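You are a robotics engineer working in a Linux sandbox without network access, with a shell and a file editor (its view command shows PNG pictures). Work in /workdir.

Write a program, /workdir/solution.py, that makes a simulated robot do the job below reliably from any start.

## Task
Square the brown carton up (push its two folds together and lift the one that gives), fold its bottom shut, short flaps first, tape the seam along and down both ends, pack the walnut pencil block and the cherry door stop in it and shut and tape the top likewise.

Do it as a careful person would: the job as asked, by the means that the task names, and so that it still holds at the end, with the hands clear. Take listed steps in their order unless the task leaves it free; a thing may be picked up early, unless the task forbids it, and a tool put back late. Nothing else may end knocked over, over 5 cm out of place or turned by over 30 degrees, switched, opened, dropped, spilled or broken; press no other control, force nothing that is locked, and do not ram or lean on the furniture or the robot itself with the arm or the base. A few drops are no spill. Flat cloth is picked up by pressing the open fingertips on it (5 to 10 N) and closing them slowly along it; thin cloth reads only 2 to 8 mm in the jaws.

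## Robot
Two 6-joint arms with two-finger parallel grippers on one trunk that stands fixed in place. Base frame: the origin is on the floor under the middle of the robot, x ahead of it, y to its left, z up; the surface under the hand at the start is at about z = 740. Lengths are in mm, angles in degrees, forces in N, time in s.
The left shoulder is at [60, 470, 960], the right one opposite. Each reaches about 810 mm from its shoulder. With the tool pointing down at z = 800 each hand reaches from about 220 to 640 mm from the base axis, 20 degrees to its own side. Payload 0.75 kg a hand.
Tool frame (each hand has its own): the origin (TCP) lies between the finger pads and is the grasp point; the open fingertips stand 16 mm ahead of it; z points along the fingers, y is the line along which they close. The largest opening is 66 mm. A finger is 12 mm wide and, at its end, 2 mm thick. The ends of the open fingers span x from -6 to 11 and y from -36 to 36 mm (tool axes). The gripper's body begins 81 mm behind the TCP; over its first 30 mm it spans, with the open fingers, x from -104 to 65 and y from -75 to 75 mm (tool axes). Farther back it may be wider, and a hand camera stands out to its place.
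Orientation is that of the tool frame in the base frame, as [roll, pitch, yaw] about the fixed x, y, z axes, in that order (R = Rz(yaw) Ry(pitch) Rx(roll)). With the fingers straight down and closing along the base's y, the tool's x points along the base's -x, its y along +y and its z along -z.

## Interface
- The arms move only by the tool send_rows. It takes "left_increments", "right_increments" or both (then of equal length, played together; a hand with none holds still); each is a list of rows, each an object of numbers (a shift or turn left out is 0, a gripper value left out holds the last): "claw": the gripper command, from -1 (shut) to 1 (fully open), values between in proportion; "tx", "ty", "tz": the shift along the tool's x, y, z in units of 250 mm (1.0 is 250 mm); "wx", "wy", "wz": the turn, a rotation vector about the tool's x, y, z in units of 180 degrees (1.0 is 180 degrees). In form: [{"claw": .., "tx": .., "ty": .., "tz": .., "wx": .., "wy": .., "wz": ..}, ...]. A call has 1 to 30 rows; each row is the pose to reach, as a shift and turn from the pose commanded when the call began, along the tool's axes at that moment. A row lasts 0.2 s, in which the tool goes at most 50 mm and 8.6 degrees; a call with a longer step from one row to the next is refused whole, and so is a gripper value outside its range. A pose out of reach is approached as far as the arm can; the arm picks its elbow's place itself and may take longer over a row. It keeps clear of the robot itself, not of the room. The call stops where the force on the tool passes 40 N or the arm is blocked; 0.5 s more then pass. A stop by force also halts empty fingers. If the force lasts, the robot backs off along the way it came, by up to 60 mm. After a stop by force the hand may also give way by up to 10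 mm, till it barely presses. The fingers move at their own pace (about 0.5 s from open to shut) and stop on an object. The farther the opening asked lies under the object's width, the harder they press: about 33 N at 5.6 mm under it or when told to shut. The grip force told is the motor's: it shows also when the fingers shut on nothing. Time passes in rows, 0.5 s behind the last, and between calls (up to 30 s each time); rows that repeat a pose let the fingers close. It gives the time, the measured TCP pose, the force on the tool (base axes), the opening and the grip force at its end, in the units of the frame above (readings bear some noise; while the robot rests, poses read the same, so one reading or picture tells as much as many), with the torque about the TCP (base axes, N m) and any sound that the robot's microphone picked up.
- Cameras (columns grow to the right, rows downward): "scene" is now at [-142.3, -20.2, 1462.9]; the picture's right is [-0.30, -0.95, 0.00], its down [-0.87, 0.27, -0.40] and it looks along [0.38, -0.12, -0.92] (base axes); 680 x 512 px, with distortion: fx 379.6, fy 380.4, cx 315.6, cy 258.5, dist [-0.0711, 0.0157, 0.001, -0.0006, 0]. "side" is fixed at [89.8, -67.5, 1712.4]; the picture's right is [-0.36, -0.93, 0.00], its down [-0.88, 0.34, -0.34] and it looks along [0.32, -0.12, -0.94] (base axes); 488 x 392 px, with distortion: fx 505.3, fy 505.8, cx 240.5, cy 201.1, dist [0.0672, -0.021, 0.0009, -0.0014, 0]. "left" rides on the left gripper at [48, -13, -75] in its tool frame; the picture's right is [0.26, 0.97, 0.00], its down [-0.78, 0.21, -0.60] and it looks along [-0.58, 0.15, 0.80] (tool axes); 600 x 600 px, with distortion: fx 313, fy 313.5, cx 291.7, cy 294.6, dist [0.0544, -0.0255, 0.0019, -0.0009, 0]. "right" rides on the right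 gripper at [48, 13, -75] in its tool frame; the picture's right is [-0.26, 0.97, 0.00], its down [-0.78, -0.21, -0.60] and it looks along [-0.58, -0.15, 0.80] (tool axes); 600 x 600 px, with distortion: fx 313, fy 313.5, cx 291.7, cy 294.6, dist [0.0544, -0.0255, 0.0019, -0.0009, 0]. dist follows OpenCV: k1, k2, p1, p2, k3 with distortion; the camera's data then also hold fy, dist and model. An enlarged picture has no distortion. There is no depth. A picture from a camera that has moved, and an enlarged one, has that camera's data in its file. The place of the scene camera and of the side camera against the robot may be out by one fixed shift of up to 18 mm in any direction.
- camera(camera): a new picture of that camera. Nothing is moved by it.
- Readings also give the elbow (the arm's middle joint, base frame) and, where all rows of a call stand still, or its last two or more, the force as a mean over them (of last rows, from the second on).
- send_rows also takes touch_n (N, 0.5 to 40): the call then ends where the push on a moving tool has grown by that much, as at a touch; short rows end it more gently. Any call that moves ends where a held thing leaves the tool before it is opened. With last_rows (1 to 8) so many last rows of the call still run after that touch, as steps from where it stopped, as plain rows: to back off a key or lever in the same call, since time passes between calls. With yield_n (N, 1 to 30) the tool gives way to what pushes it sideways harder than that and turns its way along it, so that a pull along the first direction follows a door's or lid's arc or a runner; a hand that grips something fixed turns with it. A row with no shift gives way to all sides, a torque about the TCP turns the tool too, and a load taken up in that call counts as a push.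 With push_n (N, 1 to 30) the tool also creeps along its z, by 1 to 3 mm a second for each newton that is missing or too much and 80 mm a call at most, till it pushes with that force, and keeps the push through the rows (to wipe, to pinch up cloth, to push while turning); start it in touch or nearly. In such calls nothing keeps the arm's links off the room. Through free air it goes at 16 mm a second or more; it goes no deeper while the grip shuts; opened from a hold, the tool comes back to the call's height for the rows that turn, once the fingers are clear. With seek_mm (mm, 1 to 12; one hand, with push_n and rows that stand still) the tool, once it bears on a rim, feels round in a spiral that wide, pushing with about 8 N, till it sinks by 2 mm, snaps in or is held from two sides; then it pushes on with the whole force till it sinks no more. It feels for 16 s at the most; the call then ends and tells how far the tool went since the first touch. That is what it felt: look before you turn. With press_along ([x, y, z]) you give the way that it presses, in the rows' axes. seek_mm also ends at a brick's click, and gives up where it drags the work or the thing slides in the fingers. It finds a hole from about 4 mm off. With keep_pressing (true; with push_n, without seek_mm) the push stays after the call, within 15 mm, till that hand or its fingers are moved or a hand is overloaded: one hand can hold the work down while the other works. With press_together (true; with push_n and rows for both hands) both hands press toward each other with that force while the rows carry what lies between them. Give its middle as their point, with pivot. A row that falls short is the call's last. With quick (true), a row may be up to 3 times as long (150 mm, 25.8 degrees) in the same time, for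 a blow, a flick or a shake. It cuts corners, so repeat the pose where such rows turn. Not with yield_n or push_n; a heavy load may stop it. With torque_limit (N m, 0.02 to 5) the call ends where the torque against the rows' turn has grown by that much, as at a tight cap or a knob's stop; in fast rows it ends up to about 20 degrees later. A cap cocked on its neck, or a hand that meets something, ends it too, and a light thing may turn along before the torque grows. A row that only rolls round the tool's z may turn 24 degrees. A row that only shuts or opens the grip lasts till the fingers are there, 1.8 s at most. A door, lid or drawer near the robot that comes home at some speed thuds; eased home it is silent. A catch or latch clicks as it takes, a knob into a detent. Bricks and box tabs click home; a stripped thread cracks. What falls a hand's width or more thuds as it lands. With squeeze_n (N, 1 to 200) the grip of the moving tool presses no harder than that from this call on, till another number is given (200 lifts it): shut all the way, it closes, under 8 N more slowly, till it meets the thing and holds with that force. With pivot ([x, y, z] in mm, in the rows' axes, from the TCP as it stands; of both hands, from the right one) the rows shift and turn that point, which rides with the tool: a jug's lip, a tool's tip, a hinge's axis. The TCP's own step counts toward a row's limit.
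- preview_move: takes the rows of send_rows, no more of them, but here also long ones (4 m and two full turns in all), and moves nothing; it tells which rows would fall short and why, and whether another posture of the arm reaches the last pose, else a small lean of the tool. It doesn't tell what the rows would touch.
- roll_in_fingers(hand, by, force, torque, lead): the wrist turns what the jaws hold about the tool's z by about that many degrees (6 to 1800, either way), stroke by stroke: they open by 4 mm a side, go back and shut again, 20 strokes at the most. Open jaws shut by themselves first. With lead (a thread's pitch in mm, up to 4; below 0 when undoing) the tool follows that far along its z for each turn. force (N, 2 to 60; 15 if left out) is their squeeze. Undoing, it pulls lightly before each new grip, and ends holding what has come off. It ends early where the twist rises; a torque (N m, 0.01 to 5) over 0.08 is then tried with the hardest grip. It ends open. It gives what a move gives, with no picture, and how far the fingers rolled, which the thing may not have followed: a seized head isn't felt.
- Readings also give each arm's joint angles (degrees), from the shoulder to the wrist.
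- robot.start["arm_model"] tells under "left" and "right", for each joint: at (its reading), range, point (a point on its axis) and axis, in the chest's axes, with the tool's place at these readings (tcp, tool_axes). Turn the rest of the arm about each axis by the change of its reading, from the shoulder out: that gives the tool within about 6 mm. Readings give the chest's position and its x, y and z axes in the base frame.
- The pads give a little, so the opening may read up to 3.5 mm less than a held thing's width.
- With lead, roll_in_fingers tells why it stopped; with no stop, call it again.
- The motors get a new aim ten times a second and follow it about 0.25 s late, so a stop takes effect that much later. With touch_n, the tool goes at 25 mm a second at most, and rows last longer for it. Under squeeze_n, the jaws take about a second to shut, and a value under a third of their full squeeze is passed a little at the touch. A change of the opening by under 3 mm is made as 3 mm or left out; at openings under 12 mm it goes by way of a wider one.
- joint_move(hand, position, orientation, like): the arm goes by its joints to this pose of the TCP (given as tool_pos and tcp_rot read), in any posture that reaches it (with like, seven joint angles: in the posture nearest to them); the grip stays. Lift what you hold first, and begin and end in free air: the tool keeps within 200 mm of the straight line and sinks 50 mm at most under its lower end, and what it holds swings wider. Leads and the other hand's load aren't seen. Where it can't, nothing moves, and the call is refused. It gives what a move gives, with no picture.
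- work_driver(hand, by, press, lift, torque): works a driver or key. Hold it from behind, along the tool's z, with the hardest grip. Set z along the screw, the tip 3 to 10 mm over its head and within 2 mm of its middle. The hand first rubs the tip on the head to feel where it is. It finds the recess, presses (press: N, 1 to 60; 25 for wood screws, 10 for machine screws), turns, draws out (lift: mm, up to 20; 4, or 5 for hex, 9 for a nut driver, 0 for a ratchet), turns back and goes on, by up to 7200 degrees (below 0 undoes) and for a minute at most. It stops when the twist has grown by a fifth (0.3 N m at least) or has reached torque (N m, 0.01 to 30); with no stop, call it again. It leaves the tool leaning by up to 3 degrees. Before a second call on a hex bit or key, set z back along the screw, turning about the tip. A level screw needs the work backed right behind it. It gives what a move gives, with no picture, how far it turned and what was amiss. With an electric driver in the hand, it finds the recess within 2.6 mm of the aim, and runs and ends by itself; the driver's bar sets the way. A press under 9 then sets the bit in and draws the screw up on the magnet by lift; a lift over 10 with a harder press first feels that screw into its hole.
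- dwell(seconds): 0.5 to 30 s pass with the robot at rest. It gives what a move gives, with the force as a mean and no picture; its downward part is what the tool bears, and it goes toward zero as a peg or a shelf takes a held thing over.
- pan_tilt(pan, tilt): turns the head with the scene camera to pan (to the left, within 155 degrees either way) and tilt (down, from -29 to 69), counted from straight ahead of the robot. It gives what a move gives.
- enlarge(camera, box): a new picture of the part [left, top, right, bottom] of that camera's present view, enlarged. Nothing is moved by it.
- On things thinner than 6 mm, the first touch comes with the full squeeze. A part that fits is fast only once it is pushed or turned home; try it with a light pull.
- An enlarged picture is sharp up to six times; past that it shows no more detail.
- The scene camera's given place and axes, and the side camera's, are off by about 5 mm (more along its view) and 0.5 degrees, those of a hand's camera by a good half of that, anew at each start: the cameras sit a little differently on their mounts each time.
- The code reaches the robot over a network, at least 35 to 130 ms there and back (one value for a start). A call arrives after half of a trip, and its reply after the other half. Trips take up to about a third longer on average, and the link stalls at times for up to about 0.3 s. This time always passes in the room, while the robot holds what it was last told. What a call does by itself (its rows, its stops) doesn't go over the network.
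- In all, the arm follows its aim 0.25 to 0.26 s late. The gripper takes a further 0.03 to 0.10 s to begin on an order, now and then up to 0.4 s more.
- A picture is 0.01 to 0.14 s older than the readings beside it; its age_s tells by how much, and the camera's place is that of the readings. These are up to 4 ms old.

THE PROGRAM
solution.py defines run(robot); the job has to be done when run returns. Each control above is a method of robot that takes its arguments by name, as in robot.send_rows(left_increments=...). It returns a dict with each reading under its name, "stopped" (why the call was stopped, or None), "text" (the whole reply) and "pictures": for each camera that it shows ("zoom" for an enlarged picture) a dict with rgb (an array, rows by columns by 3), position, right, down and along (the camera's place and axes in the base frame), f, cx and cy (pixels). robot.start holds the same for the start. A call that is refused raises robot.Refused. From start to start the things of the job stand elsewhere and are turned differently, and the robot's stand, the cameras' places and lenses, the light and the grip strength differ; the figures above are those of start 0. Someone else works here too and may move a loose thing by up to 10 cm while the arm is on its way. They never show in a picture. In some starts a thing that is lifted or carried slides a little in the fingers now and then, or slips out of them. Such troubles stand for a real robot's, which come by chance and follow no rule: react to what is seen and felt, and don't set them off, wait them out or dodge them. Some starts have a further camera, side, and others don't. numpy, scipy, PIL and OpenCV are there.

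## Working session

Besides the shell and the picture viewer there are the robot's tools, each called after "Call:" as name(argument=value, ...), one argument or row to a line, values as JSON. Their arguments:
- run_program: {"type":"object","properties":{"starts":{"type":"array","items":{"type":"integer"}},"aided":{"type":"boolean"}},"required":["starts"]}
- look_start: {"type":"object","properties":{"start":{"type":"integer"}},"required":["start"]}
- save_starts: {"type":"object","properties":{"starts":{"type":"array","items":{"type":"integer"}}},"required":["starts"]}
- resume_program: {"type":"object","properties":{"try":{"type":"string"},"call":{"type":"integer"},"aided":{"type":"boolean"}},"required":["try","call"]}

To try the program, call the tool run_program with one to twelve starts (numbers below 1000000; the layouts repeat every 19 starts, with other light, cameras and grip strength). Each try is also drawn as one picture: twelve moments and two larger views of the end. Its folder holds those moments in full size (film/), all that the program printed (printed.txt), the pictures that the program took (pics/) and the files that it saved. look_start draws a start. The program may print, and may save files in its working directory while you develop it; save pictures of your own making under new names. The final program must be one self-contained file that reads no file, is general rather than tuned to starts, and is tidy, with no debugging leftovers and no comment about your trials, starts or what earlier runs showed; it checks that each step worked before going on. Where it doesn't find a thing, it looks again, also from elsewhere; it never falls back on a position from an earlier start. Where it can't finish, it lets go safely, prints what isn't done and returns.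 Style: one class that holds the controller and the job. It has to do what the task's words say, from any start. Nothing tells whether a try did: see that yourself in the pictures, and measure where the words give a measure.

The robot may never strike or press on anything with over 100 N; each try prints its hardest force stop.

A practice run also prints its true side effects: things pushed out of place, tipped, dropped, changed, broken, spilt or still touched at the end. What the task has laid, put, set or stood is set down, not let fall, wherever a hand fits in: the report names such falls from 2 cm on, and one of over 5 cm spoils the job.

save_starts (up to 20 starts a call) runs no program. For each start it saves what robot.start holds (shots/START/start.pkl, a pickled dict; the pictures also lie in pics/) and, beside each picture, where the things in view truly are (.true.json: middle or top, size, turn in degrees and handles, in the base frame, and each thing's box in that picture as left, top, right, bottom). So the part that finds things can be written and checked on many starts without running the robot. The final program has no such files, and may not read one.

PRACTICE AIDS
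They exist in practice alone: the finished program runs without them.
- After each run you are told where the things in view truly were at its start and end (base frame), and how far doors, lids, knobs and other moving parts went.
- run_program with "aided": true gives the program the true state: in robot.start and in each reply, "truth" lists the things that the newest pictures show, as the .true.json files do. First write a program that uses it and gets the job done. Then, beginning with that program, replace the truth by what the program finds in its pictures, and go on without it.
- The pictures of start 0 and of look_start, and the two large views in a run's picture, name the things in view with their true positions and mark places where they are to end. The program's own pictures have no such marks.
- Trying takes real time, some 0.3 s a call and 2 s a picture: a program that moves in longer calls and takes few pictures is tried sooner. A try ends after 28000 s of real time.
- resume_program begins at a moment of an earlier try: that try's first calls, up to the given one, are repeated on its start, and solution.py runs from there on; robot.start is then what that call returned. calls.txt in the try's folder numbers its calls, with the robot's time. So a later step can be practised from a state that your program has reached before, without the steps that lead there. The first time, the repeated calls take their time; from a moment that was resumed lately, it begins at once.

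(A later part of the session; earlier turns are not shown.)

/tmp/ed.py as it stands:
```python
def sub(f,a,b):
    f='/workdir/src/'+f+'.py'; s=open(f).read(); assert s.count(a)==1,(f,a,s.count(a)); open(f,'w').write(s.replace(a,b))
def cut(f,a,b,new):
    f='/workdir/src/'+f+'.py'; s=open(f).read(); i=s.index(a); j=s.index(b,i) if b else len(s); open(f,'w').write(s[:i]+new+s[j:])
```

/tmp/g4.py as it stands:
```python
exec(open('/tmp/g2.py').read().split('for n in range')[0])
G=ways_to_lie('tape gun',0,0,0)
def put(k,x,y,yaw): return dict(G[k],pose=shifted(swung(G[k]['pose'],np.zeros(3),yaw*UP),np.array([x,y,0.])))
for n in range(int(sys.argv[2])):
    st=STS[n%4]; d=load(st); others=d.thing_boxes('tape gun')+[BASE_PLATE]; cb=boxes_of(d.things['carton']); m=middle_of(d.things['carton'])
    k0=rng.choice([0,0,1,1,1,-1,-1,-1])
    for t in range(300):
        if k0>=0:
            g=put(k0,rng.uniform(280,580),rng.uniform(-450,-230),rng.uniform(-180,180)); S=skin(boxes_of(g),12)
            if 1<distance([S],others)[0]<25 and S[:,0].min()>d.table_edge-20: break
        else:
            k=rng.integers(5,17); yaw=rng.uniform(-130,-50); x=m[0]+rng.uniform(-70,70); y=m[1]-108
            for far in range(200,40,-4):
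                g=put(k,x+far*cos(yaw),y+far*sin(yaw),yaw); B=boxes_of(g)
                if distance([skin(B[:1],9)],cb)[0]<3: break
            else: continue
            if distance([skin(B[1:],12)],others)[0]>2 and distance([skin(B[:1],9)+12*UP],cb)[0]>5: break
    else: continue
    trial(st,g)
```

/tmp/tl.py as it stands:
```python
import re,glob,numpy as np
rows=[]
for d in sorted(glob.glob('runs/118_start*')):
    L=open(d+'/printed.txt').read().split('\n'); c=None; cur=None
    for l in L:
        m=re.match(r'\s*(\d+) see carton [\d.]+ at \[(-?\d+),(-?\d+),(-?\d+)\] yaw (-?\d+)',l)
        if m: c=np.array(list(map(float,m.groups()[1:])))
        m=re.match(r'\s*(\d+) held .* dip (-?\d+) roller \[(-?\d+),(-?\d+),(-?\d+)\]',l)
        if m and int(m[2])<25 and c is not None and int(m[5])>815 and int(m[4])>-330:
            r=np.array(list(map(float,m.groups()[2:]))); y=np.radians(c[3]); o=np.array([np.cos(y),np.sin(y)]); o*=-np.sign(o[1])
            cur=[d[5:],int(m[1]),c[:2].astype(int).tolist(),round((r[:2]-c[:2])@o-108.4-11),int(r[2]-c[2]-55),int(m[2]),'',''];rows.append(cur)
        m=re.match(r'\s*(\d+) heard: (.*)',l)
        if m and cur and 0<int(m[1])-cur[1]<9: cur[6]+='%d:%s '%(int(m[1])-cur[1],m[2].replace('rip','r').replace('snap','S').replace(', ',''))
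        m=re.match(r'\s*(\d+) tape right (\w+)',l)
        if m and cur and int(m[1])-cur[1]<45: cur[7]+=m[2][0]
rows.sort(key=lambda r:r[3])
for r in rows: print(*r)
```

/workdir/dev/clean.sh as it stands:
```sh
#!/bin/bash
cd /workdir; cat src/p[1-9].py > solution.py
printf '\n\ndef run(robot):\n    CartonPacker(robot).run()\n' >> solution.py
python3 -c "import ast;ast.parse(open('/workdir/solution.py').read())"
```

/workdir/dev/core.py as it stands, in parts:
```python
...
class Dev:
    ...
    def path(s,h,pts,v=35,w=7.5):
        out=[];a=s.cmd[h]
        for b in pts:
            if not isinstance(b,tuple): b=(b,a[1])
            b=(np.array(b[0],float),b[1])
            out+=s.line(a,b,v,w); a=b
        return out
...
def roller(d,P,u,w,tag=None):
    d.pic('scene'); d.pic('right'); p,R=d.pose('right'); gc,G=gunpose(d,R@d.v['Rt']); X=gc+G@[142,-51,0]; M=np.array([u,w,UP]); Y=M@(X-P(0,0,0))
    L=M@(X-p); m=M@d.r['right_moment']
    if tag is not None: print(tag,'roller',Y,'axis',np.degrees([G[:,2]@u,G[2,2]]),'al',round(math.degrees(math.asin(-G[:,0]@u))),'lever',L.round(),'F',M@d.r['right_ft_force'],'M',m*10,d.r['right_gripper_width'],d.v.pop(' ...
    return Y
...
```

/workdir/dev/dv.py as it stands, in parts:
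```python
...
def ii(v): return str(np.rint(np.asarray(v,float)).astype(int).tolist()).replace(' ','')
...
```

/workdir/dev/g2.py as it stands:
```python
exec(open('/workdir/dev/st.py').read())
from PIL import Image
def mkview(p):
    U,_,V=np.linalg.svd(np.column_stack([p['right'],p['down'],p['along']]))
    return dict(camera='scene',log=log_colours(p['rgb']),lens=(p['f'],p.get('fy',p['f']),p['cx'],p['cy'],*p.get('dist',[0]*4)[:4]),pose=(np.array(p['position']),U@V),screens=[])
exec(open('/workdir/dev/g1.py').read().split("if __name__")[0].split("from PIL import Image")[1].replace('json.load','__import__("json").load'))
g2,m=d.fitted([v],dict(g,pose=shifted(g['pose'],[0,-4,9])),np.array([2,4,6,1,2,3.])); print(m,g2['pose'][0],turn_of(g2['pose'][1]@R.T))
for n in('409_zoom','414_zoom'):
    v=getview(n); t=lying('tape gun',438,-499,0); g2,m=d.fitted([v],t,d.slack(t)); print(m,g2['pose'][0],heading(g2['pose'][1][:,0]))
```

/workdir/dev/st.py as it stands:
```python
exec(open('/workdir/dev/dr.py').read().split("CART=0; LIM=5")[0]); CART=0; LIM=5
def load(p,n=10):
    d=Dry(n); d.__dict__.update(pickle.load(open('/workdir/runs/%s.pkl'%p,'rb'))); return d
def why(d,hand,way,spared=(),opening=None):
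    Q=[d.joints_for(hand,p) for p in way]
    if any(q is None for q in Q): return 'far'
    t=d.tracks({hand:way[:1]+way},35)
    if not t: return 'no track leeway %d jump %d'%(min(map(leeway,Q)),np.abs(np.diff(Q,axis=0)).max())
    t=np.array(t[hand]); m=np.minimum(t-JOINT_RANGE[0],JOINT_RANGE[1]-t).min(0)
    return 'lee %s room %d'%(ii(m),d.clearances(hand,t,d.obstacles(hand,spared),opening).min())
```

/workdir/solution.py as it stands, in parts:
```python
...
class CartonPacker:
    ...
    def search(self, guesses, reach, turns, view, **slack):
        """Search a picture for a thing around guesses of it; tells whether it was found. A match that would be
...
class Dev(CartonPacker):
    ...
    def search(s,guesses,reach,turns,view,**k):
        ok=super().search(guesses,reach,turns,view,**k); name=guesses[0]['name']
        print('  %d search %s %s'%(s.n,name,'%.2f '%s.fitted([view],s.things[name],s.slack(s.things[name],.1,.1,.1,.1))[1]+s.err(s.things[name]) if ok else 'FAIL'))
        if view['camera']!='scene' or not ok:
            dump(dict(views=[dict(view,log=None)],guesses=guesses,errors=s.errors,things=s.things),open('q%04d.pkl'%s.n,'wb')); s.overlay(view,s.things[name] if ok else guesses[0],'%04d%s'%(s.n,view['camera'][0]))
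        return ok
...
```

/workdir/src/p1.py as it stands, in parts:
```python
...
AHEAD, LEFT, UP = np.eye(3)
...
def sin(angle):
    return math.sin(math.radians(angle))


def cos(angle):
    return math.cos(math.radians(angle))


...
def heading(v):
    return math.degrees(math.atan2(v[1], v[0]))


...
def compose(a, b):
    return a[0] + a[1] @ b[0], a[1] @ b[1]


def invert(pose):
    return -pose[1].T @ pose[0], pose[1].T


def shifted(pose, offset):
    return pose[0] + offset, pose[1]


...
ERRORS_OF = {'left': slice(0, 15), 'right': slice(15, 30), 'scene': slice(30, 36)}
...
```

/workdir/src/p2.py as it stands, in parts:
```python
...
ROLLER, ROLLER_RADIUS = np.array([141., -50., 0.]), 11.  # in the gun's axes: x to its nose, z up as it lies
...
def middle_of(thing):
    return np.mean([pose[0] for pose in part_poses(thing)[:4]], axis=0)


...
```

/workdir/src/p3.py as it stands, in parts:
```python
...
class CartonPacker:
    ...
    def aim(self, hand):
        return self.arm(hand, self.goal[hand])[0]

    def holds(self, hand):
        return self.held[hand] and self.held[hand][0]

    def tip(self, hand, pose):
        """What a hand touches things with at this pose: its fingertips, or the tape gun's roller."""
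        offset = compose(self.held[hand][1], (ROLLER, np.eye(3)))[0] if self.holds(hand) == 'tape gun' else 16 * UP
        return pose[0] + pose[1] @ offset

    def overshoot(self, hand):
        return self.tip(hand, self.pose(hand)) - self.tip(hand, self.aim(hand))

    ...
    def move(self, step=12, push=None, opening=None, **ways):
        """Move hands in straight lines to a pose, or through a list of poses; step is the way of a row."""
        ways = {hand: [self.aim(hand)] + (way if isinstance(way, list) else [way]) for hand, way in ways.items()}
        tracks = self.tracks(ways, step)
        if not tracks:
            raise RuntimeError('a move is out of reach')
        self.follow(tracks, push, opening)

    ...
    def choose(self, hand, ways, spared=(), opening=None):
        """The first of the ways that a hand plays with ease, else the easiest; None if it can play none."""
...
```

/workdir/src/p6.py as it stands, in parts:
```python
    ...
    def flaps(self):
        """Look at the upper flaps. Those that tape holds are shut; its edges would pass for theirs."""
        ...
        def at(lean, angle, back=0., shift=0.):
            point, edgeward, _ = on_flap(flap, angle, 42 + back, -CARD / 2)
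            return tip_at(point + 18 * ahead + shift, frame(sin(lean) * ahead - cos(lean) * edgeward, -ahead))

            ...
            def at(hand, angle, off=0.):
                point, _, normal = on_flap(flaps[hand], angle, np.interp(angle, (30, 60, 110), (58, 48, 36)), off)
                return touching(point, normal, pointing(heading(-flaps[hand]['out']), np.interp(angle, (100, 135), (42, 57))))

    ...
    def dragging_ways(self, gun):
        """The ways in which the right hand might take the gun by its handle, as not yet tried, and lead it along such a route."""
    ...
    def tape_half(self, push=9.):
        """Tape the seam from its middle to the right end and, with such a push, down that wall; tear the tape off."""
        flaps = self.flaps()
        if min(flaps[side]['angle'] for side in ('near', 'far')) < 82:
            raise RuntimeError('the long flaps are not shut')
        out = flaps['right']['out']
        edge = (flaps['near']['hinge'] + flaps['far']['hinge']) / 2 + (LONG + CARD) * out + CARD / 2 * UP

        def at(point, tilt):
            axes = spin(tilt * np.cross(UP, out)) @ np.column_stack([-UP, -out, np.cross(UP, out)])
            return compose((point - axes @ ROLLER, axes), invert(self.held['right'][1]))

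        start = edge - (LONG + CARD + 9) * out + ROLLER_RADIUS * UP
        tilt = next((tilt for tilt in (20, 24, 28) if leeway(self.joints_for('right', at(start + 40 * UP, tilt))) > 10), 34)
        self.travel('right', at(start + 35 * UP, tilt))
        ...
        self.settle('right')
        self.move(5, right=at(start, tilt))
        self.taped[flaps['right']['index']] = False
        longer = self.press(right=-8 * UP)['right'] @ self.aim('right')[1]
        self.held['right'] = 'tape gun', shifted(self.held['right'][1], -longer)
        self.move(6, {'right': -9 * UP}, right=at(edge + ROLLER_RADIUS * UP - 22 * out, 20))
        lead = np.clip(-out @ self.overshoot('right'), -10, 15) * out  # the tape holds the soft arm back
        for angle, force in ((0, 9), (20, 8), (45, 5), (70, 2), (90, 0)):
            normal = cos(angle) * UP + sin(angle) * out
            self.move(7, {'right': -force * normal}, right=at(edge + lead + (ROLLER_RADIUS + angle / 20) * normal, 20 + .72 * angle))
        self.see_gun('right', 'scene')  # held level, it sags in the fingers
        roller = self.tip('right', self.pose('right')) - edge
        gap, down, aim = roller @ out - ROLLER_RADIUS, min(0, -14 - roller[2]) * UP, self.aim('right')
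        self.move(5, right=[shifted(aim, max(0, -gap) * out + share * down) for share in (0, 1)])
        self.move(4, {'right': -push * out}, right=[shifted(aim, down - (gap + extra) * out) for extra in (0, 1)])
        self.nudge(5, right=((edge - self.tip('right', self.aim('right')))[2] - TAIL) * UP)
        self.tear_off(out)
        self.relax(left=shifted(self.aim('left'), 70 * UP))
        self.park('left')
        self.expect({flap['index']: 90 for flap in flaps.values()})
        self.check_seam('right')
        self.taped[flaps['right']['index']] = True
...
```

View /tmp/m.png

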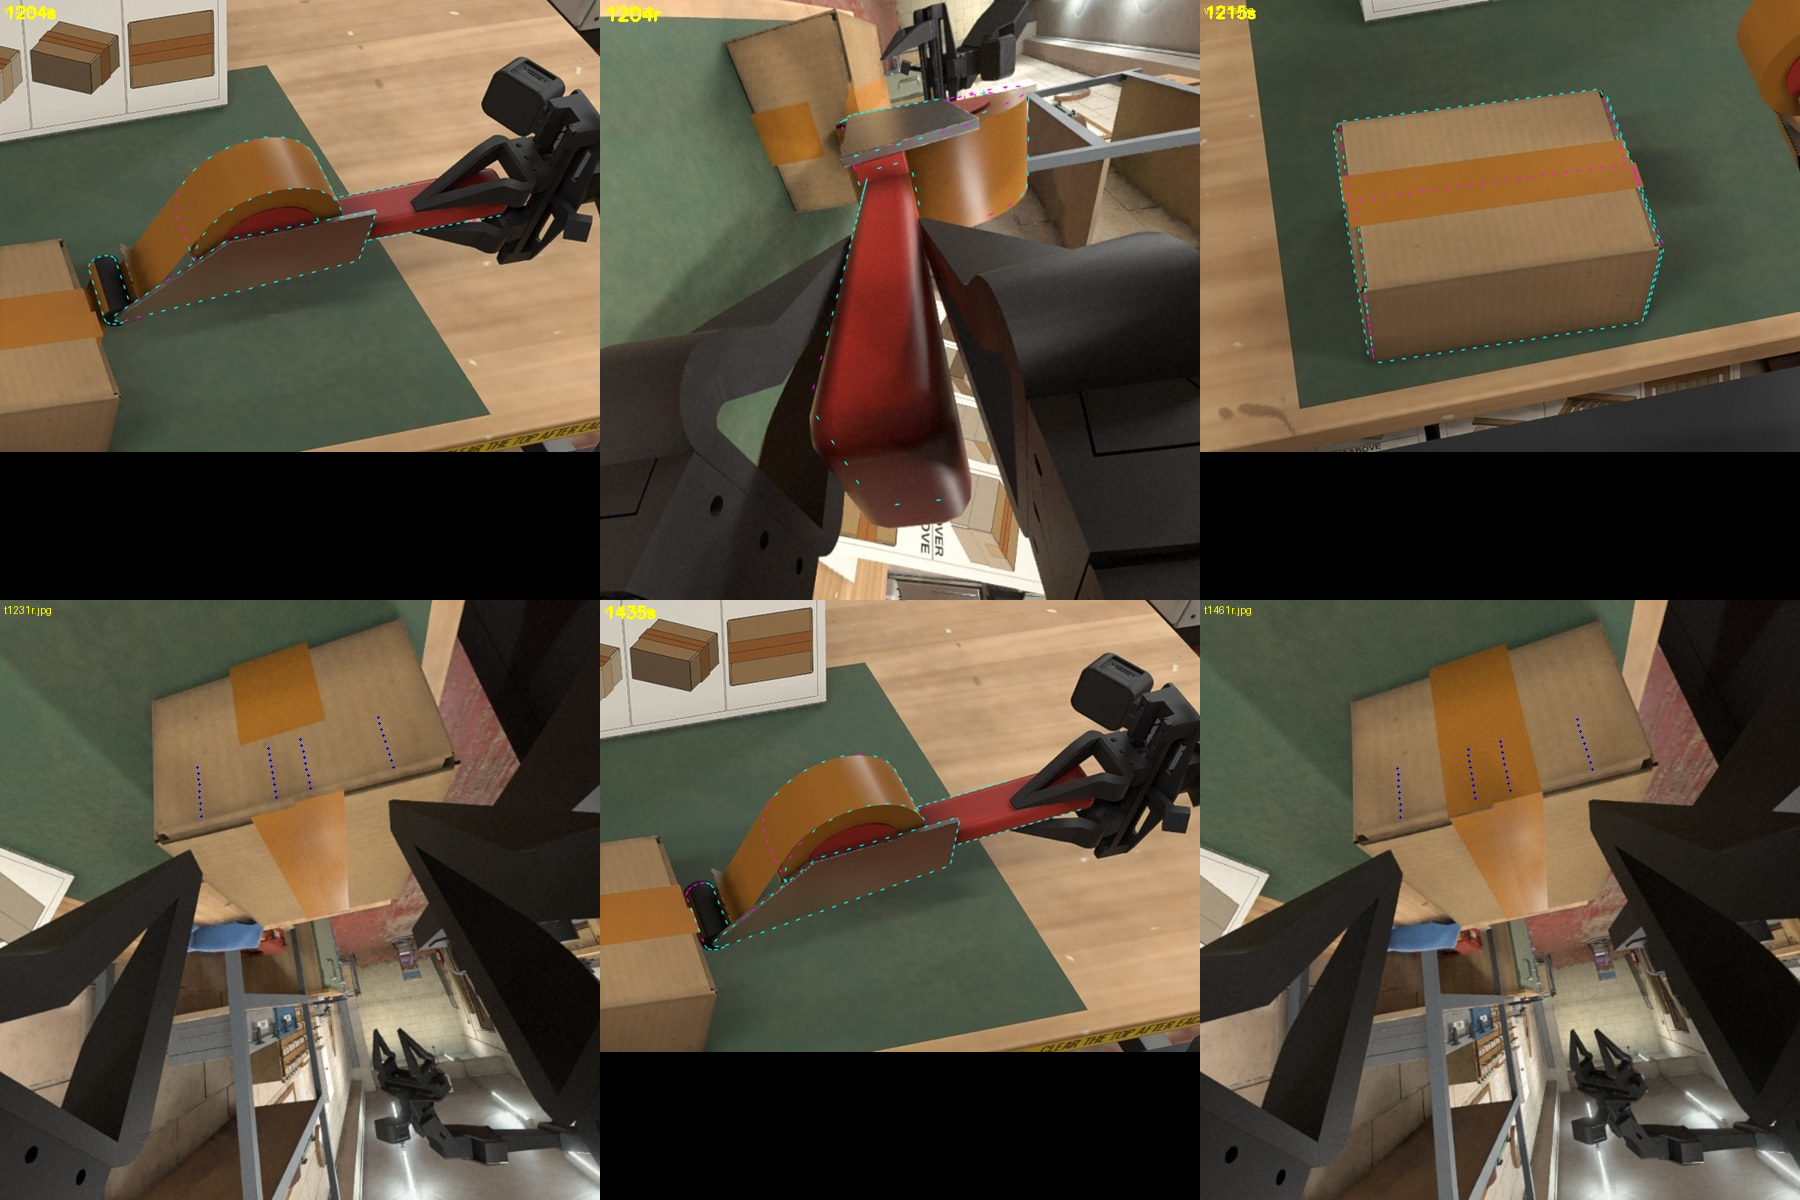

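```bash
cd /workdir; cat > /tmp/h3.py <<'E'
exec(open('/workdir/dev/st.py').read())
for st in ('118_start191/s_16_4c','118_start191/s_9_4','118_start191/s_14_5','118_start186/s_16_4'):
  try: d=load(st)
  except Exception as e: print(st,e); continue
  print(st, ii(middle_of(d.things['carton'])), heading(d.things['carton']['pose'][1][:,0]), d.errors[ERRORS_OF['right']][:9].round(1))
  f=d.follow
  def follow(tracks,push=None,opening=None):
    f(tracks,push,opening)
    if 'right' in tracks and d.holds('right'): print(sys._getframe(2).f_lineno, sys._getframe(2).f_code.co_name, ii(d.tip('right',d.aim('right'))), d.goal['right'].round(1), ii(d.aim('right')[0]))
  d.follow=follow
  try: d.tape_half()
  except Exception as e: print('ERR',e)
E
python3 /tmp/h3.py; grep -n "def standing_place" -A12 src/p5.py; python3 - <<'E'
import pickle
d=pickle.load(open('/workdir/runs/118_start191/s_16_4c.pkl','rb'))
print(d['table_edge'])
import glob
s=pickle.load(open(sorted(glob.glob('/workdir/shots/*/start.pkl'))[0],'rb'))
print(s['arm_model']['right'])
E
```

```text
118_start191/s_16_4c [363,-145,792] -92.10929608675173 [-0.4 -0.3 -0.2  2.4  0.6  1.   1.2 -1.4 -0.3]
1886 tape_half [363,-136,890] [35.7  3.9 75.3 15.  90.5 35.4] [359,-188,1127]
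1888 tape_half [363,-136,871] [35.7  3.2 79.7 15.  86.9 34.3] [359,-188,1108]
1890 tape_half [363,-136,855] [35.7  2.9 83.2 15.  83.9 33.4] [359,-188,1092]
809 press [363,-136,855] [35.7  2.9 83.2 15.  83.9 33.4] [359,-188,1092]
1894 tape_half [361,-232,855] [21.9 -6.1 93.7 16.9 86.8 19.9] [358,-283,1092]
1898 tape_half [361,-254,855] [18.3 -7.5 95.2 17.2 87.9 16.4] [357,-305,1092]
1898 tape_half [361,-258,855] [ -1.1 -10.4 106.5  31.9  87.5  -5.9] [356,-367,1072]
1898 tape_half [361,-263,854] [-21.4  -2.3 115.3  44.1  93.1 -32.5] [356,-433,1026]
1898 tape_half [361,-267,849] [-33.3  16.2 117.2  48.8  99.2 -54. ] [355,-483,960]
1898 tape_half [361,-269,844] [-37.5  35.2 113.5  50.3 104.2 -67. ] [355,-505,898]
1902 tape_half [361,-269,830] [-37.5  37.5 113.1  49.9 103.1 -68.5] [355,-505,884]
1903 tape_half [361,-264,830] [-36.8  37.2 113.9  50.4 102.6 -68.7] [355,-500,884]
798 nudge [361,-264,786] [-36.8  44.7 111.6  49.6  99.3 -72.9] [355,-500,840]
1867 tear_off [361,-264,786] [-36.8  44.7 111.6  49.6  99.3 -72.9] [355,-500,840]
824 relax [359,-389,786] [-49.4  53.   89.2  40.6 113.7 -66.7] [353,-625,840]
1870 tear_off [359,-389,816] [-13.1  -8.8 106.3  21.1  90.6 -16.6] [355,-460,1048]
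118_start191/s_9_4 [350,-151,865] 96.20969262320764 [-0.4 -0.3 -0.2  2.4  0.6  1.   1.2 -1.4 -0.3]
1886 tape_half [349,-141,964] [ 36.1   6.5  56.9  15.3 105.1  35.6] [347,-193,1201]
1888 tape_half [349,-142,945] [ 36.2   4.5  63.4  14.9 100.7  34.3] [347,-193,1182]
1890 tape_half [349,-142,929] [36.2  3.2 68.3 14.7 97.3 33.2] [347,-193,1166]
809 press [349,-142,929] [36.2  3.2 68.3 14.7 97.3 33.2] [347,-193,1166]
1894 tape_half [356,-237,929] [ 21.4  -4.7  77.7  17.1 100.3  19.2] [355,-289,1166]
1898 tape_half [358,-259,929] [ 17.6  -5.7  78.9  17.5 101.5  15.7] [356,-311,1166]
1898 tape_half [358,-263,929] [ -2.   -8.7  90.4  32.4 100.5  -2.8] [361,-372,1146]
1898 tape_half [359,-268,927] [-21.1  -2.8 101.   45.1 104.5 -24.8] [366,-438,1100]
1898 tape_half [359,-272,923] [-31.8  11.6 106.9  51.  109.3 -43.3] [370,-487,1034]
1898 tape_half [359,-274,918] [-35.6  27.1 107.8  53.3 112.9 -55.8] [372,-510,972]
1902 tape_half [359,-274,904] [-35.6  29.  108.   52.5 111.7 -57.6] [372,-510,959]
1903 tape_half [359,-268,904] [-35.   28.5 108.9  52.9 111.2 -57.8] [371,-504,959]
798 nudge [359,-268,860] [-35.   34.9 108.7  51.1 107.5 -63.2] [371,-504,915]
1867 tear_off [359,-268,860] [-35.   34.9 108.7  51.1 107.5 -63.2] [371,-504,915]
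824 relax [369,-393,861] [-43.7  30.2  89.4  41.5 115.9 -52. ] [379,-607,974]
1870 tear_off [369,-393,891] [-13.3  -6.2  89.2  21.9 103.8 -15.6] [368,-464,1122]
118_start191/s_14_5 [391,-157,792] 90.04714122554398 [-0.4 -0.3 -0.2  2.4  0.6  1.   1.2 -1.4 -0.3]
1886 tape_half [391,-148,890] [31.3  9.2 68.  16.6 95.7 30.4] [388,-200,1128]
1888 tape_half [391,-148,871] [31.3  8.4 72.8 16.5 91.9 29.1] [388,-200,1109]
1890 tape_half [391,-148,855] [31.3  7.9 76.5 16.5 88.9 28. ] [388,-200,1093]
809 press [391,-148,855] [31.3  7.9 76.5 16.5 88.9 28. ] [388,-200,1093]
1894 tape_half [393,-243,855] [18.1  0.4 86.  17.5 91.4 14.9] [390,-296,1093]
1898 tape_half [393,-265,856] [14.6 -0.7 87.3 17.6 92.4 11.6] [390,-318,1093]
1898 tape_half [393,-270,856] [-2.8 -2.3 97.3 31.1 91.8 -8.2] [391,-379,1073]
1898 tape_half [393,-275,854] [-20.4   6.  104.6  42.9  96.4 -31.4] [392,-446,1027]
1898 tape_half [393,-279,849] [-30.8  22.9 105.5  48.7 102.7 -50. ] [393,-495,961]
1898 tape_half [393,-281,844] [-34.6  40.2 101.5  51.4 108.4 -61.2] [393,-518,898]
1902 tape_half [393,-281,831] [-34.6  42.2 101.1  51.  107.4 -62.6] [393,-518,885]
1903 tape_half [393,-275,831] [-34.   41.8 102.   51.4 106.8 -62.8] [393,-512,885]
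798 nudge [393,-275,787] [-34.   48.6  99.8  50.3 104.  -66.7] [393,-512,841]
1867 tear_off [393,-275,787] [-34.   48.6  99.8  50.3 104.  -66.7] [393,-512,841]
824 relax [395,-400,787] [-45.7  58.8  74.9  43.9 119.3 -59.8] [395,-637,841]
1870 tear_off [395,-400,817] [-13.1  -0.2  96.3  20.2  93.9 -17.7] [393,-472,1049]
118_start186/s_16_4 [369,-143,792] -92.91972858505032 [ 1.2 -0.2  0.3 -2.4  0.2  2.3  0.1 -2.3 -1.4]
1886 tape_half [369,-134,891] [34.   5.2 72.1 18.3 90.8 34.7] [369,-187,1130]
1888 tape_half [369,-134,872] [34.   4.4 76.7 18.4 87.1 33.6] [369,-187,1111]
1890 tape_half [369,-134,856] [34.   4.  80.3 18.4 84.  32.7] [369,-187,1095]
809 press [369,-134,856] [34.   4.  80.3 18.4 84.  32.7] [369,-187,1095]
1894 tape_half [367,-229,856] [20.6 -5.2 91.3 20.6 86.3 19.4] [367,-282,1095]
1898 tape_half [366,-251,856] [17.  -6.7 92.9 21.  87.3 15.9] [366,-304,1095]
1898 tape_half [366,-256,856] [ -2.3 -10.1 104.7  36.5  86.3  -6.1] [365,-366,1074]
1898 tape_half [366,-261,854] [-22.7  -2.5 114.   49.9  91.7 -32.8] [364,-434,1028]
1898 tape_half [366,-265,850] [-34.7  15.8 116.4  55.4  98.2 -54.4] [363,-483,961]
1898 tape_half [366,-267,845] [-39.   34.7 113.   57.3 103.5 -67.5] [362,-506,899]
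1902 tape_half [366,-267,831] [-39.   37.  112.6  56.9 102.4 -69.1] [362,-506,885]
1903 tape_half [366,-262,831] [-38.4  36.7 113.4  57.4 101.9 -69.3] [362,-500,885]
798 nudge [366,-262,787] [-38.4  44.2 111.2  56.6  98.8 -73.7] [362,-500,841]
1867 tear_off [366,-262,787] [-38.4  44.2 111.2  56.6  98.8 -73.7] [362,-500,841]
824 relax [364,-387,787] [-51.   52.5  89.   47.5 112.8 -67.2] [360,-625,841]
1870 tear_off [364,-387,817] [-14.1  -8.7 104.7  26.2  89.5 -16.8] [363,-459,1050]
256:    def standing_place(self):
257-        return self.free_spot(np.array([395., -150., 0.]), 160., 'carton')
258-
259-    def stand_up(self):
260-        """Pinch the lying carton's upper near flap, lift it till it hangs, and set it down with that mouth up."""
261-        carton = self.find('carton', folds=2.)
262-        if abs(carton['pose'][1][2, 1]) > .7:
263-            return
264-        ahead = unit(carton['pose'][1][:, 1] * np.sign(carton['pose'][1][0, 1]) * LEVEL)
265-        left, corners = np.cross(UP, ahead), np.vstack(corners_of(carton))
266-        grip = max((pose[0] for pose in part_poses(carton)[4:]), key=lambda hinge: hinge @ (UP - ahead)) - 42 * ahead
267-        depth, upright = ((corners - grip) @ ahead).max(), spin(-heading(ahead) * UP) @ spin(90 * left)
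268-        end = (self.standing_place() + upright @ (grip - middle_of(carton))) * LEVEL + (TABLE + depth) * UP
250.0
{'at': [27.62, -14.36, 0.0, 121.29, -0.07, 73.84, 27.48], 'range': [[-175.0, 175.0], [-104.0, 70.0], [0.0, 0.0], [2.0, 178.0], [-175.0, 175.0], [-105.0, 126.0], [-175.0, 175.0]], 'point': [[60.0, -470.0, -48.0], [60.0, -470.0, 0.0], [60.0, -470.0, 0.0], [45.2, -477.8, 305.4], [214.7, -389.0, 247.2], [299.5, -344.7, 218.1], [298.3, -345.5, 113.3]], 'axis': [[0.0, 0.0, 1.0], [-0.4636, 0.886, 0.0], [0.0, 0.0, 0.0], [-0.4636, 0.886, 0.0], [0.8477, 0.4435, -0.2911], [-0.4639, 0.8859, -0.0011], [-0.0114, -0.0072, -0.9999]], 'slides': [False, False, False, False, False, False, False], 'tcp': [297.3, -346.1, 18.3], 'tool_axes': [[-0.9999, -0.002, 0.0106], [-0.0021, 1.0, -0.0072], [-0.0106, -0.0072, -0.9999]]}
```

```bash
cd /workdir; sed -e "s/118_start/11[478]_start/" -e "s/int(m\[2\]),'',''\]/int(m[2]),'','',round((r[:2]-c[:2])@np.array([-o[1],o[0]]))]/" -e "s/key=lambda r:r\[3\]/key=lambda r:r[8]/" /tmp/tl.py > /tmp/tl2.py; python3 /tmp/tl2.py > /tmp/o.txt; wc -l /tmp/o.txt; head -8 /tmp/o.txt; echo; tail -32 /tmp/o.txt; echo; grep F /tmp/o.txt
```

```text
169 /tmp/o.txt
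117_start181 388 [407, -144] 0 -10 7 4:r 5:r 7:S  T -8
118_start185 451 [383, -143] 4 -10 6 2:r 3:r 5:S  T -7
118_start192 387 [388, -142] 2 -21 9 2:r 3:r 5:S   -7
114_start160 359 [397, -145] 3 -17 7 3:r 4:r 7:r  T -6
118_start186 355 [392, -139] 1 -17 8 2:r 3:r 5:S 7:thud   -6
118_start192 491 [386, -143] 0 -15 7 2:r 3:r 5:S  T -6
118_start192 598 [412, -146] 3 -29 10 2:r 3:r 5:S  T -6
114_start163 369 [396, -145] 6 -16 8 3:r 7:r  T -5

117_start177 1251 [362, -151] 10 -9 7 5:S  FFFF 11
117_start178 899 [386, -155] 5 -18 8 3:r 4:rSr 6:S  T 11
114_start161 876 [359, -146] 3 -11 7 2:r 3:rSr 5:S  T 12
117_start166 974 [401, -148] 4 -3 6 2:r 3:r 5:S  T 12
117_start174 879 [382, -160] 5 -3 5 3:r 5:r 7:S  T 12
117_start175 1183 [386, -148] 8 -7 7 5:S   12
117_start177 1328 [362, -151] 12 -7 7 5:S  FFFF 12
118_start186 1276 [369, -143] 7 -9 8 2:r 5:S  T 12
117_start166 913 [401, -148] 8 -3 6 5:S  FF 13
117_start168 785 [377, -147] 8 -25 11 3:r 4:rSr 6:S  T 13
117_start172 1200 [412, -61] 2 -1 6 5:S  T 13
117_start174 809 [382, -160] 6 -1 4 3:r 7:S  FF 13
117_start174 1073 [356, -150] 7 -2 5 3:r 7:S  FFFF 13
117_start175 996 [384, -157] 8 -10 7 2:r 5:S  FF 14
117_start177 1013 [362, -151] 10 -4 7 5:S  FF 14
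117_start177 1103 [362, -151] 12 -4 6 5:S  FFFF 14
117_start177 1402 [362, -151] 13 -8 7 5:S   14
118_start186 983 [403, -145] 9 -22 10 2:r 3:rSr 5:S   14
117_start175 1065 [384, -158] 8 -10 7 3:r 6:S  T 16
117_start175 1465 [386, -148] 5 -6 6 4:rSr 6:S   16
118_start185 945 [372, -160] 9 -9 7 2:r 3:rSr 5:S  T 16
118_start186 1139 [403, -141] 8 -9 8 2:r 3:rSr 5:S  T 16
118_start191 1049 [363, -145] 12 -20 10 5:S   16
118_start191 1140 [362, -145] 8 -6 6 5:S  FF 16
118_start191 1282 [363, -144] 6 -3 6 5:S  FFFF 16
118_start191 1358 [363, -143] 8 -4 6 5:S  FFFF 16
117_start166 796 [366, -149] 4 -4 6 3:r 5:S  T 17
117_start175 1309 [386, -148] 5 -4 6 5:S  FFFF 17
117_start175 1388 [386, -148] 4 -4 6 5:S  FFFF 17
118_start185 1059 [398, -150] 6 -9 7 2:r 3:rSr 5:S   17
118_start185 863 [372, -159] 12 -9 7 2:r 3:rSr 5:S   19
118_start191 1204 [362, -145] 7 -4 6 5:S  FFFF 20

114_start159 333 [405, -146] 2 -8 5 5:S  FF 0
114_start152 903 [376, -147] 5 -9 7 5:S  FF 8
117_start174 1005 [356, -150] 7 -1 5 3:r 7:S  FF 10
117_start177 1176 [362, -150] 8 -8 7 5:S  FFFF 10
117_start177 1251 [362, -151] 10 -9 7 5:S  FFFF 11
117_start177 1328 [362, -151] 12 -7 7 5:S  FFFF 12
117_start166 913 [401, -148] 8 -3 6 5:S  FF 13
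117_start174 809 [382, -160] 6 -1 4 3:r 7:S  FF 13
117_start174 1073 [356, -150] 7 -2 5 3:r 7:S  FFFF 13
117_start175 996 [384, -157] 8 -10 7 2:r 5:S  FF 14
117_start177 1013 [362, -151] 10 -4 7 5:S  FF 14
117_start177 1103 [362, -151] 12 -4 6 5:S  FFFF 14
118_start191 1140 [362, -145] 8 -6 6 5:S  FF 16
118_start191 1282 [363, -144] 6 -3 6 5:S  FFFF 16
118_start191 1358 [363, -143] 8 -4 6 5:S  FFFF 16
117_start175 1309 [386, -148] 5 -4 6 5:S  FFFF 17
117_start175 1388 [386, -148] 4 -4 6 5:S  FFFF 17
118_start191 1204 [362, -145] 7 -4 6 5:S  FFFF 20
```

```bash
cd /workdir; python3 - <<'E'
import sys; sys.path.insert(0,'/tmp')
from ed import *
sub('p6',"""        out = flaps['right']['out']
        edge = (flaps['near']""","""        out, across = flaps['right']['out'], flaps['far']['out']
        edge = (flaps['near']""")
sub('p6',"""            normal = cos(angle) * UP + sin(angle) * out
            self.move(7, {'right': -force * normal}, right=at(edge + lead + (ROLLER_RADIUS + angle / 20) * normal, 20 + .72 * angle))
""","""            normal, drift = cos(angle) * UP + sin(angle) * out, across * (across @ self.overshoot('right')) * (angle > 45)
            self.move(7, {'right': -force * normal}, right=at(edge + lead - drift + (ROLLER_RADIUS + angle / 20) * normal, 20 + .72 * angle))
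""")
sub('p6',"""        gap, down, aim = roller @ out - ROLLER_RADIUS, min(0, -14 - roller[2]) * UP, self.aim('right')
""","""        gap, down = roller @ out - ROLLER_RADIUS, min(0, -14 - roller[2]) * UP
        aim = shifted(self.aim('right'), -across * (across @ roller))  # the tape only goes on in line with what is laid
""")
E
dev/clean.sh; (timeout 500 python3 dev/dr.py 'range(11,15)' > /tmp/o1.txt 2>&1 &) ; timeout 400 python3 /tmp/g4.py 5 24; sleep 5; cat /tmp/o1.txt | cut -c1-200
```

```text
177 [441,-334,827] yaw -65 tilt 155 rise 25 ok rt rt 5s []
171 [305,-392,860] yaw -124 tilt 63 rise 25 ok rt rt 2s []
172 [357,-434,766] yaw -67 tilt 180 rise 0 ok rt 1s []
174 [555,-353,765] yaw -156 tilt 179 rise 0 ok PUSH rt rt 5s [(('slide_out:20', 'r', 'things'), -25)]
177 [416,-412,766] yaw 74 tilt 180 rise 0 ok rt 1s []
172 [364,-319,821] yaw -129 tilt 63 rise 25 ok rt rt 4s []
174 [409,-379,768] yaw -128 tilt 0 rise 0 ok rt 1s []
177 [514,-402,767] yaw 147 tilt 0 rise 0 ok rt 1s []
171 [419,-375,768] yaw 119 tilt 0 rise 0 ok rt 1s []
172 [404,-348,827] yaw -98 tilt 25 rise 24 ok rt rt 3s []
174 [403,-375,765] yaw -147 tilt 179 rise 0 ok rt 0s []
177 [547,-381,767] yaw 105 tilt 0 rise 0 ok rt 0s []
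171 [391,-352,768] yaw -36 tilt 0 rise 0 ok rt rt 3s []
172 [402,-317,821] yaw -117 tilt 63 rise 25 ok rt rt 4s []
174 [409,-380,860] yaw -54 tilt 116 rise 24 ok rt rt 2s []
177 [496,-303,766] yaw 27 tilt 180 rise 0 ok rt rt 1s []
171 [457,-423,765] yaw 93 tilt 179 rise 0 ok rt rt 1s []
172 [448,-308,816] yaw -82 tilt 90 rise 25 ok rt rt 4s []
174 [485,-394,860] yaw -59 tilt 116 rise 25 ok rt rt 2s []
177 [468,-296,860] yaw -71 tilt 116 rise 25 ok rt rt 2s []
171 [429,-384,766] yaw -122 tilt 180 rise 0 ok rt rt 1s []
172 [325,-311,856] yaw -116 tilt 90 rise 24 ok rt rt 3s []
174 [567,-426,768] yaw 30 tilt 0 rise 0 ok rt 0s []
```

```bash
cd /workdir; cat > /tmp/h4.py <<'E'
exec(open('/workdir/dev/st.py').read())
for st in ('118_start188/s_16_0d','118_start186/s_14_0c','118_start186/s_fail1028','118_start187/s_fail376'):
    try: d=load(st)
    except Exception as e: print(e); continue
    d.gun_holds=[]; gun=d.things['tape gun']
    for k in range(4):
        way=d.choose('right', d.dragging_ways(gun), ('tape gun', 'table'), 50)
        if not way: print(st,'none'); break
        h=compose(invert(gun['pose']),way[1]); print(st,ii(gun['pose'][0]),ii(h[0]),way[1][1][:,2].round(2),'hold',why(d,'right',way[:2],(),60),'| way',why(d,'right',way,('tape gun','table'),50))
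        d.gun_holds.append(way[1])
E
python3 /tmp/h4.py; sleep 100; cat /tmp/o1.txt | cut -c1-200
```

```text
118_start188/s_16_0d [389,-315,813] [-111,-30,0] [ 0. -0. -1.] hold lee [140,48,66,173,54,36] room 13 | way lee [125,48,45,124,45,36] room 14
118_start188/s_16_0d [389,-315,813] [-116,-28,0] [ 0. -0. -1.] hold lee [139,47,65,173,54,134] room 13 | way lee [139,33,50,142,19,18] room 14
118_start188/s_16_0d [389,-315,813] [-115,-29,0] [-0.1 -0.3 -0.9] hold lee [133,37,44,162,31,28] room 11 | way lee [115,37,30,102,21,28] room 11
118_start188/s_16_0d [389,-315,813] [-112,-30,0] [ 0.1  0.3 -0.9] hold lee [146,55,68,155,39,113] room 11 | way lee [146,26,49,152,8,11] room 11
118_start186/s_14_0c [631,-747,804] [-72,-17,1] [ 0. -0. -1.] hold lee [148,18,21,173,40,162] room 11 | way lee [148,18,21,172,38,160] room 60
118_start186/s_14_0c [631,-747,804] [-72,-18,0] [ 0.3 -0.1 -0.9] hold lee [146,32,55,166,39,157] room 11 | way lee [146,32,47,143,23,100] room 60
118_start186/s_14_0c [631,-747,804] [-76,-16,2] [ 0.3 -0.1 -0.9] hold lee [146,32,57,166,38,14] room 10 | way lee [146,32,45,137,28,14] room 60
118_start186/s_14_0c [631,-747,804] [-107,-17,1] [ 0. -0. -1.] hold lee [148,27,37,173,46,161] room 11 | way lee [148,27,37,172,38,159] room 60
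118_start186/s_fail1028 [395,-409,784] [-74,-11,0] [ 0.1  0.3 -0.9] hold lee [156,48,49,136,31,50] room 5 | way lee [140,23,49,132,23,50] room 60
118_start186/s_fail1028 [395,-409,784] [-71,-6,0] [ 0.  0. -1.] hold lee [173,51,51,173,29,94] room 5 | way lee [148,40,34,75,20,94] room 60
118_start186/s_fail1028 [395,-409,784] [-80,-7,0] [ 0.1  0.3 -0.9] hold lee [155,49,49,137,32,114] room 9 | way lee [139,24,49,133,22,74] room 60
118_start186/s_fail1028 [395,-409,784] [-80,-6,0] [ 0.1  0.6 -0.8] hold lee [141,42,51,119,47,25] room 8 | way lee [129,25,47,102,30,25] room 60
118_start187/s_fail376 [406,-318,832] [-111,-24,-2] [ 0.   0.5 -0.9] hold lee [158,70,59,144,52,132] room 5 | way lee [114,43,43,105,33,104] room 8
118_start187/s_fail376 none
11 32s rows 6796 [395,-175] [395,-150] [395,-150] [395,-150] ld rd lp rp
12 23s rows 6902 [370,-175] [395,-150] [395,-150] [395,-150] ld ld rd lp rp
13 29s rows 6765 [370,-145] [395,-150] [395,-150] [395,-150] ld rd lp rp
14 24s rows 6740 [370,-145] [375,-150] [375,-150] [375,-150] ld rd lp rp
lean_over:31 l body 4 [(7, 11), (7, 12), (7, 13), (7, 14)]
unbrace:4 l body 4 [(7, 11), (7, 12), (7, 13), (7, 14)]
tape_half:14 r joint 3 [(2, 11), (3, 13), (4, 12)]
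tape_half:18 r arm 4 [(6, 11), (6, 12), (6, 13), (6, 14)]
tape_half:20 r arm 4 [(6, 11), (6, 12), (6, 13), (6, 14)]
tape_half:22 r arm 4 [(8, 11), (8, 12), (8, 13), (8, 14)]
swivel:24 l joint 3 [(4, 11), (4, 12), (4, 13)]
pick:2 r joint 2 [(3, 13), (5, 11)]
lower_in:11 r things 4 [(4, 11), (4, 12), (4, 13), (4, 14)]
lower_in:13 r things 4 [(7, 11), (7, 12), (7, 13), (7, 14)]
swivel:26 r joint 4 [(1, 14), (4, 11), (4, 12), (4, 13)]
swivel:27 r joint 4 [(1, 14), (4, 11), (4, 12), (4, 13)]
fold_far_flap:8 r things 1 [(9, 13)]
release_flap:4 r things 1 [(9, 13)]
release_flap:5 r things 1 [(9, 13)]
lean_over:41 r joint 1 [(3, 14)]
tear_off:9 r joint 1 [(5, 14)]
swivel:31 l things 1 [(9, 14)]
swivel:29 r joint 1 [(4, 14)]
```

```bash
cd /workdir; dev/clean.sh; python3 - <<'E'
import ast,re
s=open('solution.py').read(); t=ast.parse(s)
names=[n.name for n in ast.walk(t) if isinstance(n,ast.FunctionDef)]+[x.id for n in t.body if isinstance(n,ast.Assign) for g in n.targets for x in ast.walk(g) if isinstance(x,ast.Name)]
print([n for n in names if len(re.findall(r'\b%s\b'%n,s))<2])
for n in t.body:
    if isinstance(n,(ast.Import,ast.ImportFrom)):
        for a in n.names:
            k=(a.asname or a.name)
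            if len(re.findall(r'\b%s\b'%k,s))<2: print('unused',k)
print(len(s.splitlines()), max(map(len,s.splitlines())), [l for l in s.splitlines() if re.search('truth|pickle|open\(\'|print\(',l)])
E
sed -n 1,40p solution.py; cp solution.py /tmp/sol_B.py
```

```text
['__init__']
2162 150 ["                print('While backing off:', trouble)", "                    print('Trying to %s: %s' % (words, trouble))", "                print('Not done: ' + '; '.join(stage[0] for stage in stages[k:]))", "        print('The carton is packed and taped.')"]
"""Set up a flat carton, tape its bottom, pack two wooden things, then shut and tape its top.

Lengths are in mm and angles in degrees. A pose is a pair (position, rotation matrix) in the base frame.
The arms' readings are off by some degrees, so the arms and cameras are first calibrated on the flat
carton. From then on every step is planned from shape models that are fitted to the pictures.
"""
import contextlib
import functools
import itertools
import math
import re

import cv2
import numpy as np
from scipy.linalg import block_diag
from scipy.ndimage import gaussian_filter1d, maximum_filter1d
from scipy.spatial import ConvexHull
from scipy.spatial.transform import Rotation

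# ---------------------------------------------------------------- geometry

AHEAD, LEFT, UP = np.eye(3)
LEVEL = np.array([1., 1., 0.])
TABLE = 740.


def sin(angle):
    return math.sin(math.radians(angle))


def cos(angle):
    return math.cos(math.radians(angle))


def wrap(angle, period=360):
    return (angle + period / 2) % period - period / 2


def norm(v):
    return np.linalg.norm(v, axis=-1)<stdin>:10: SyntaxWarning: invalid escape sequence '\('
```

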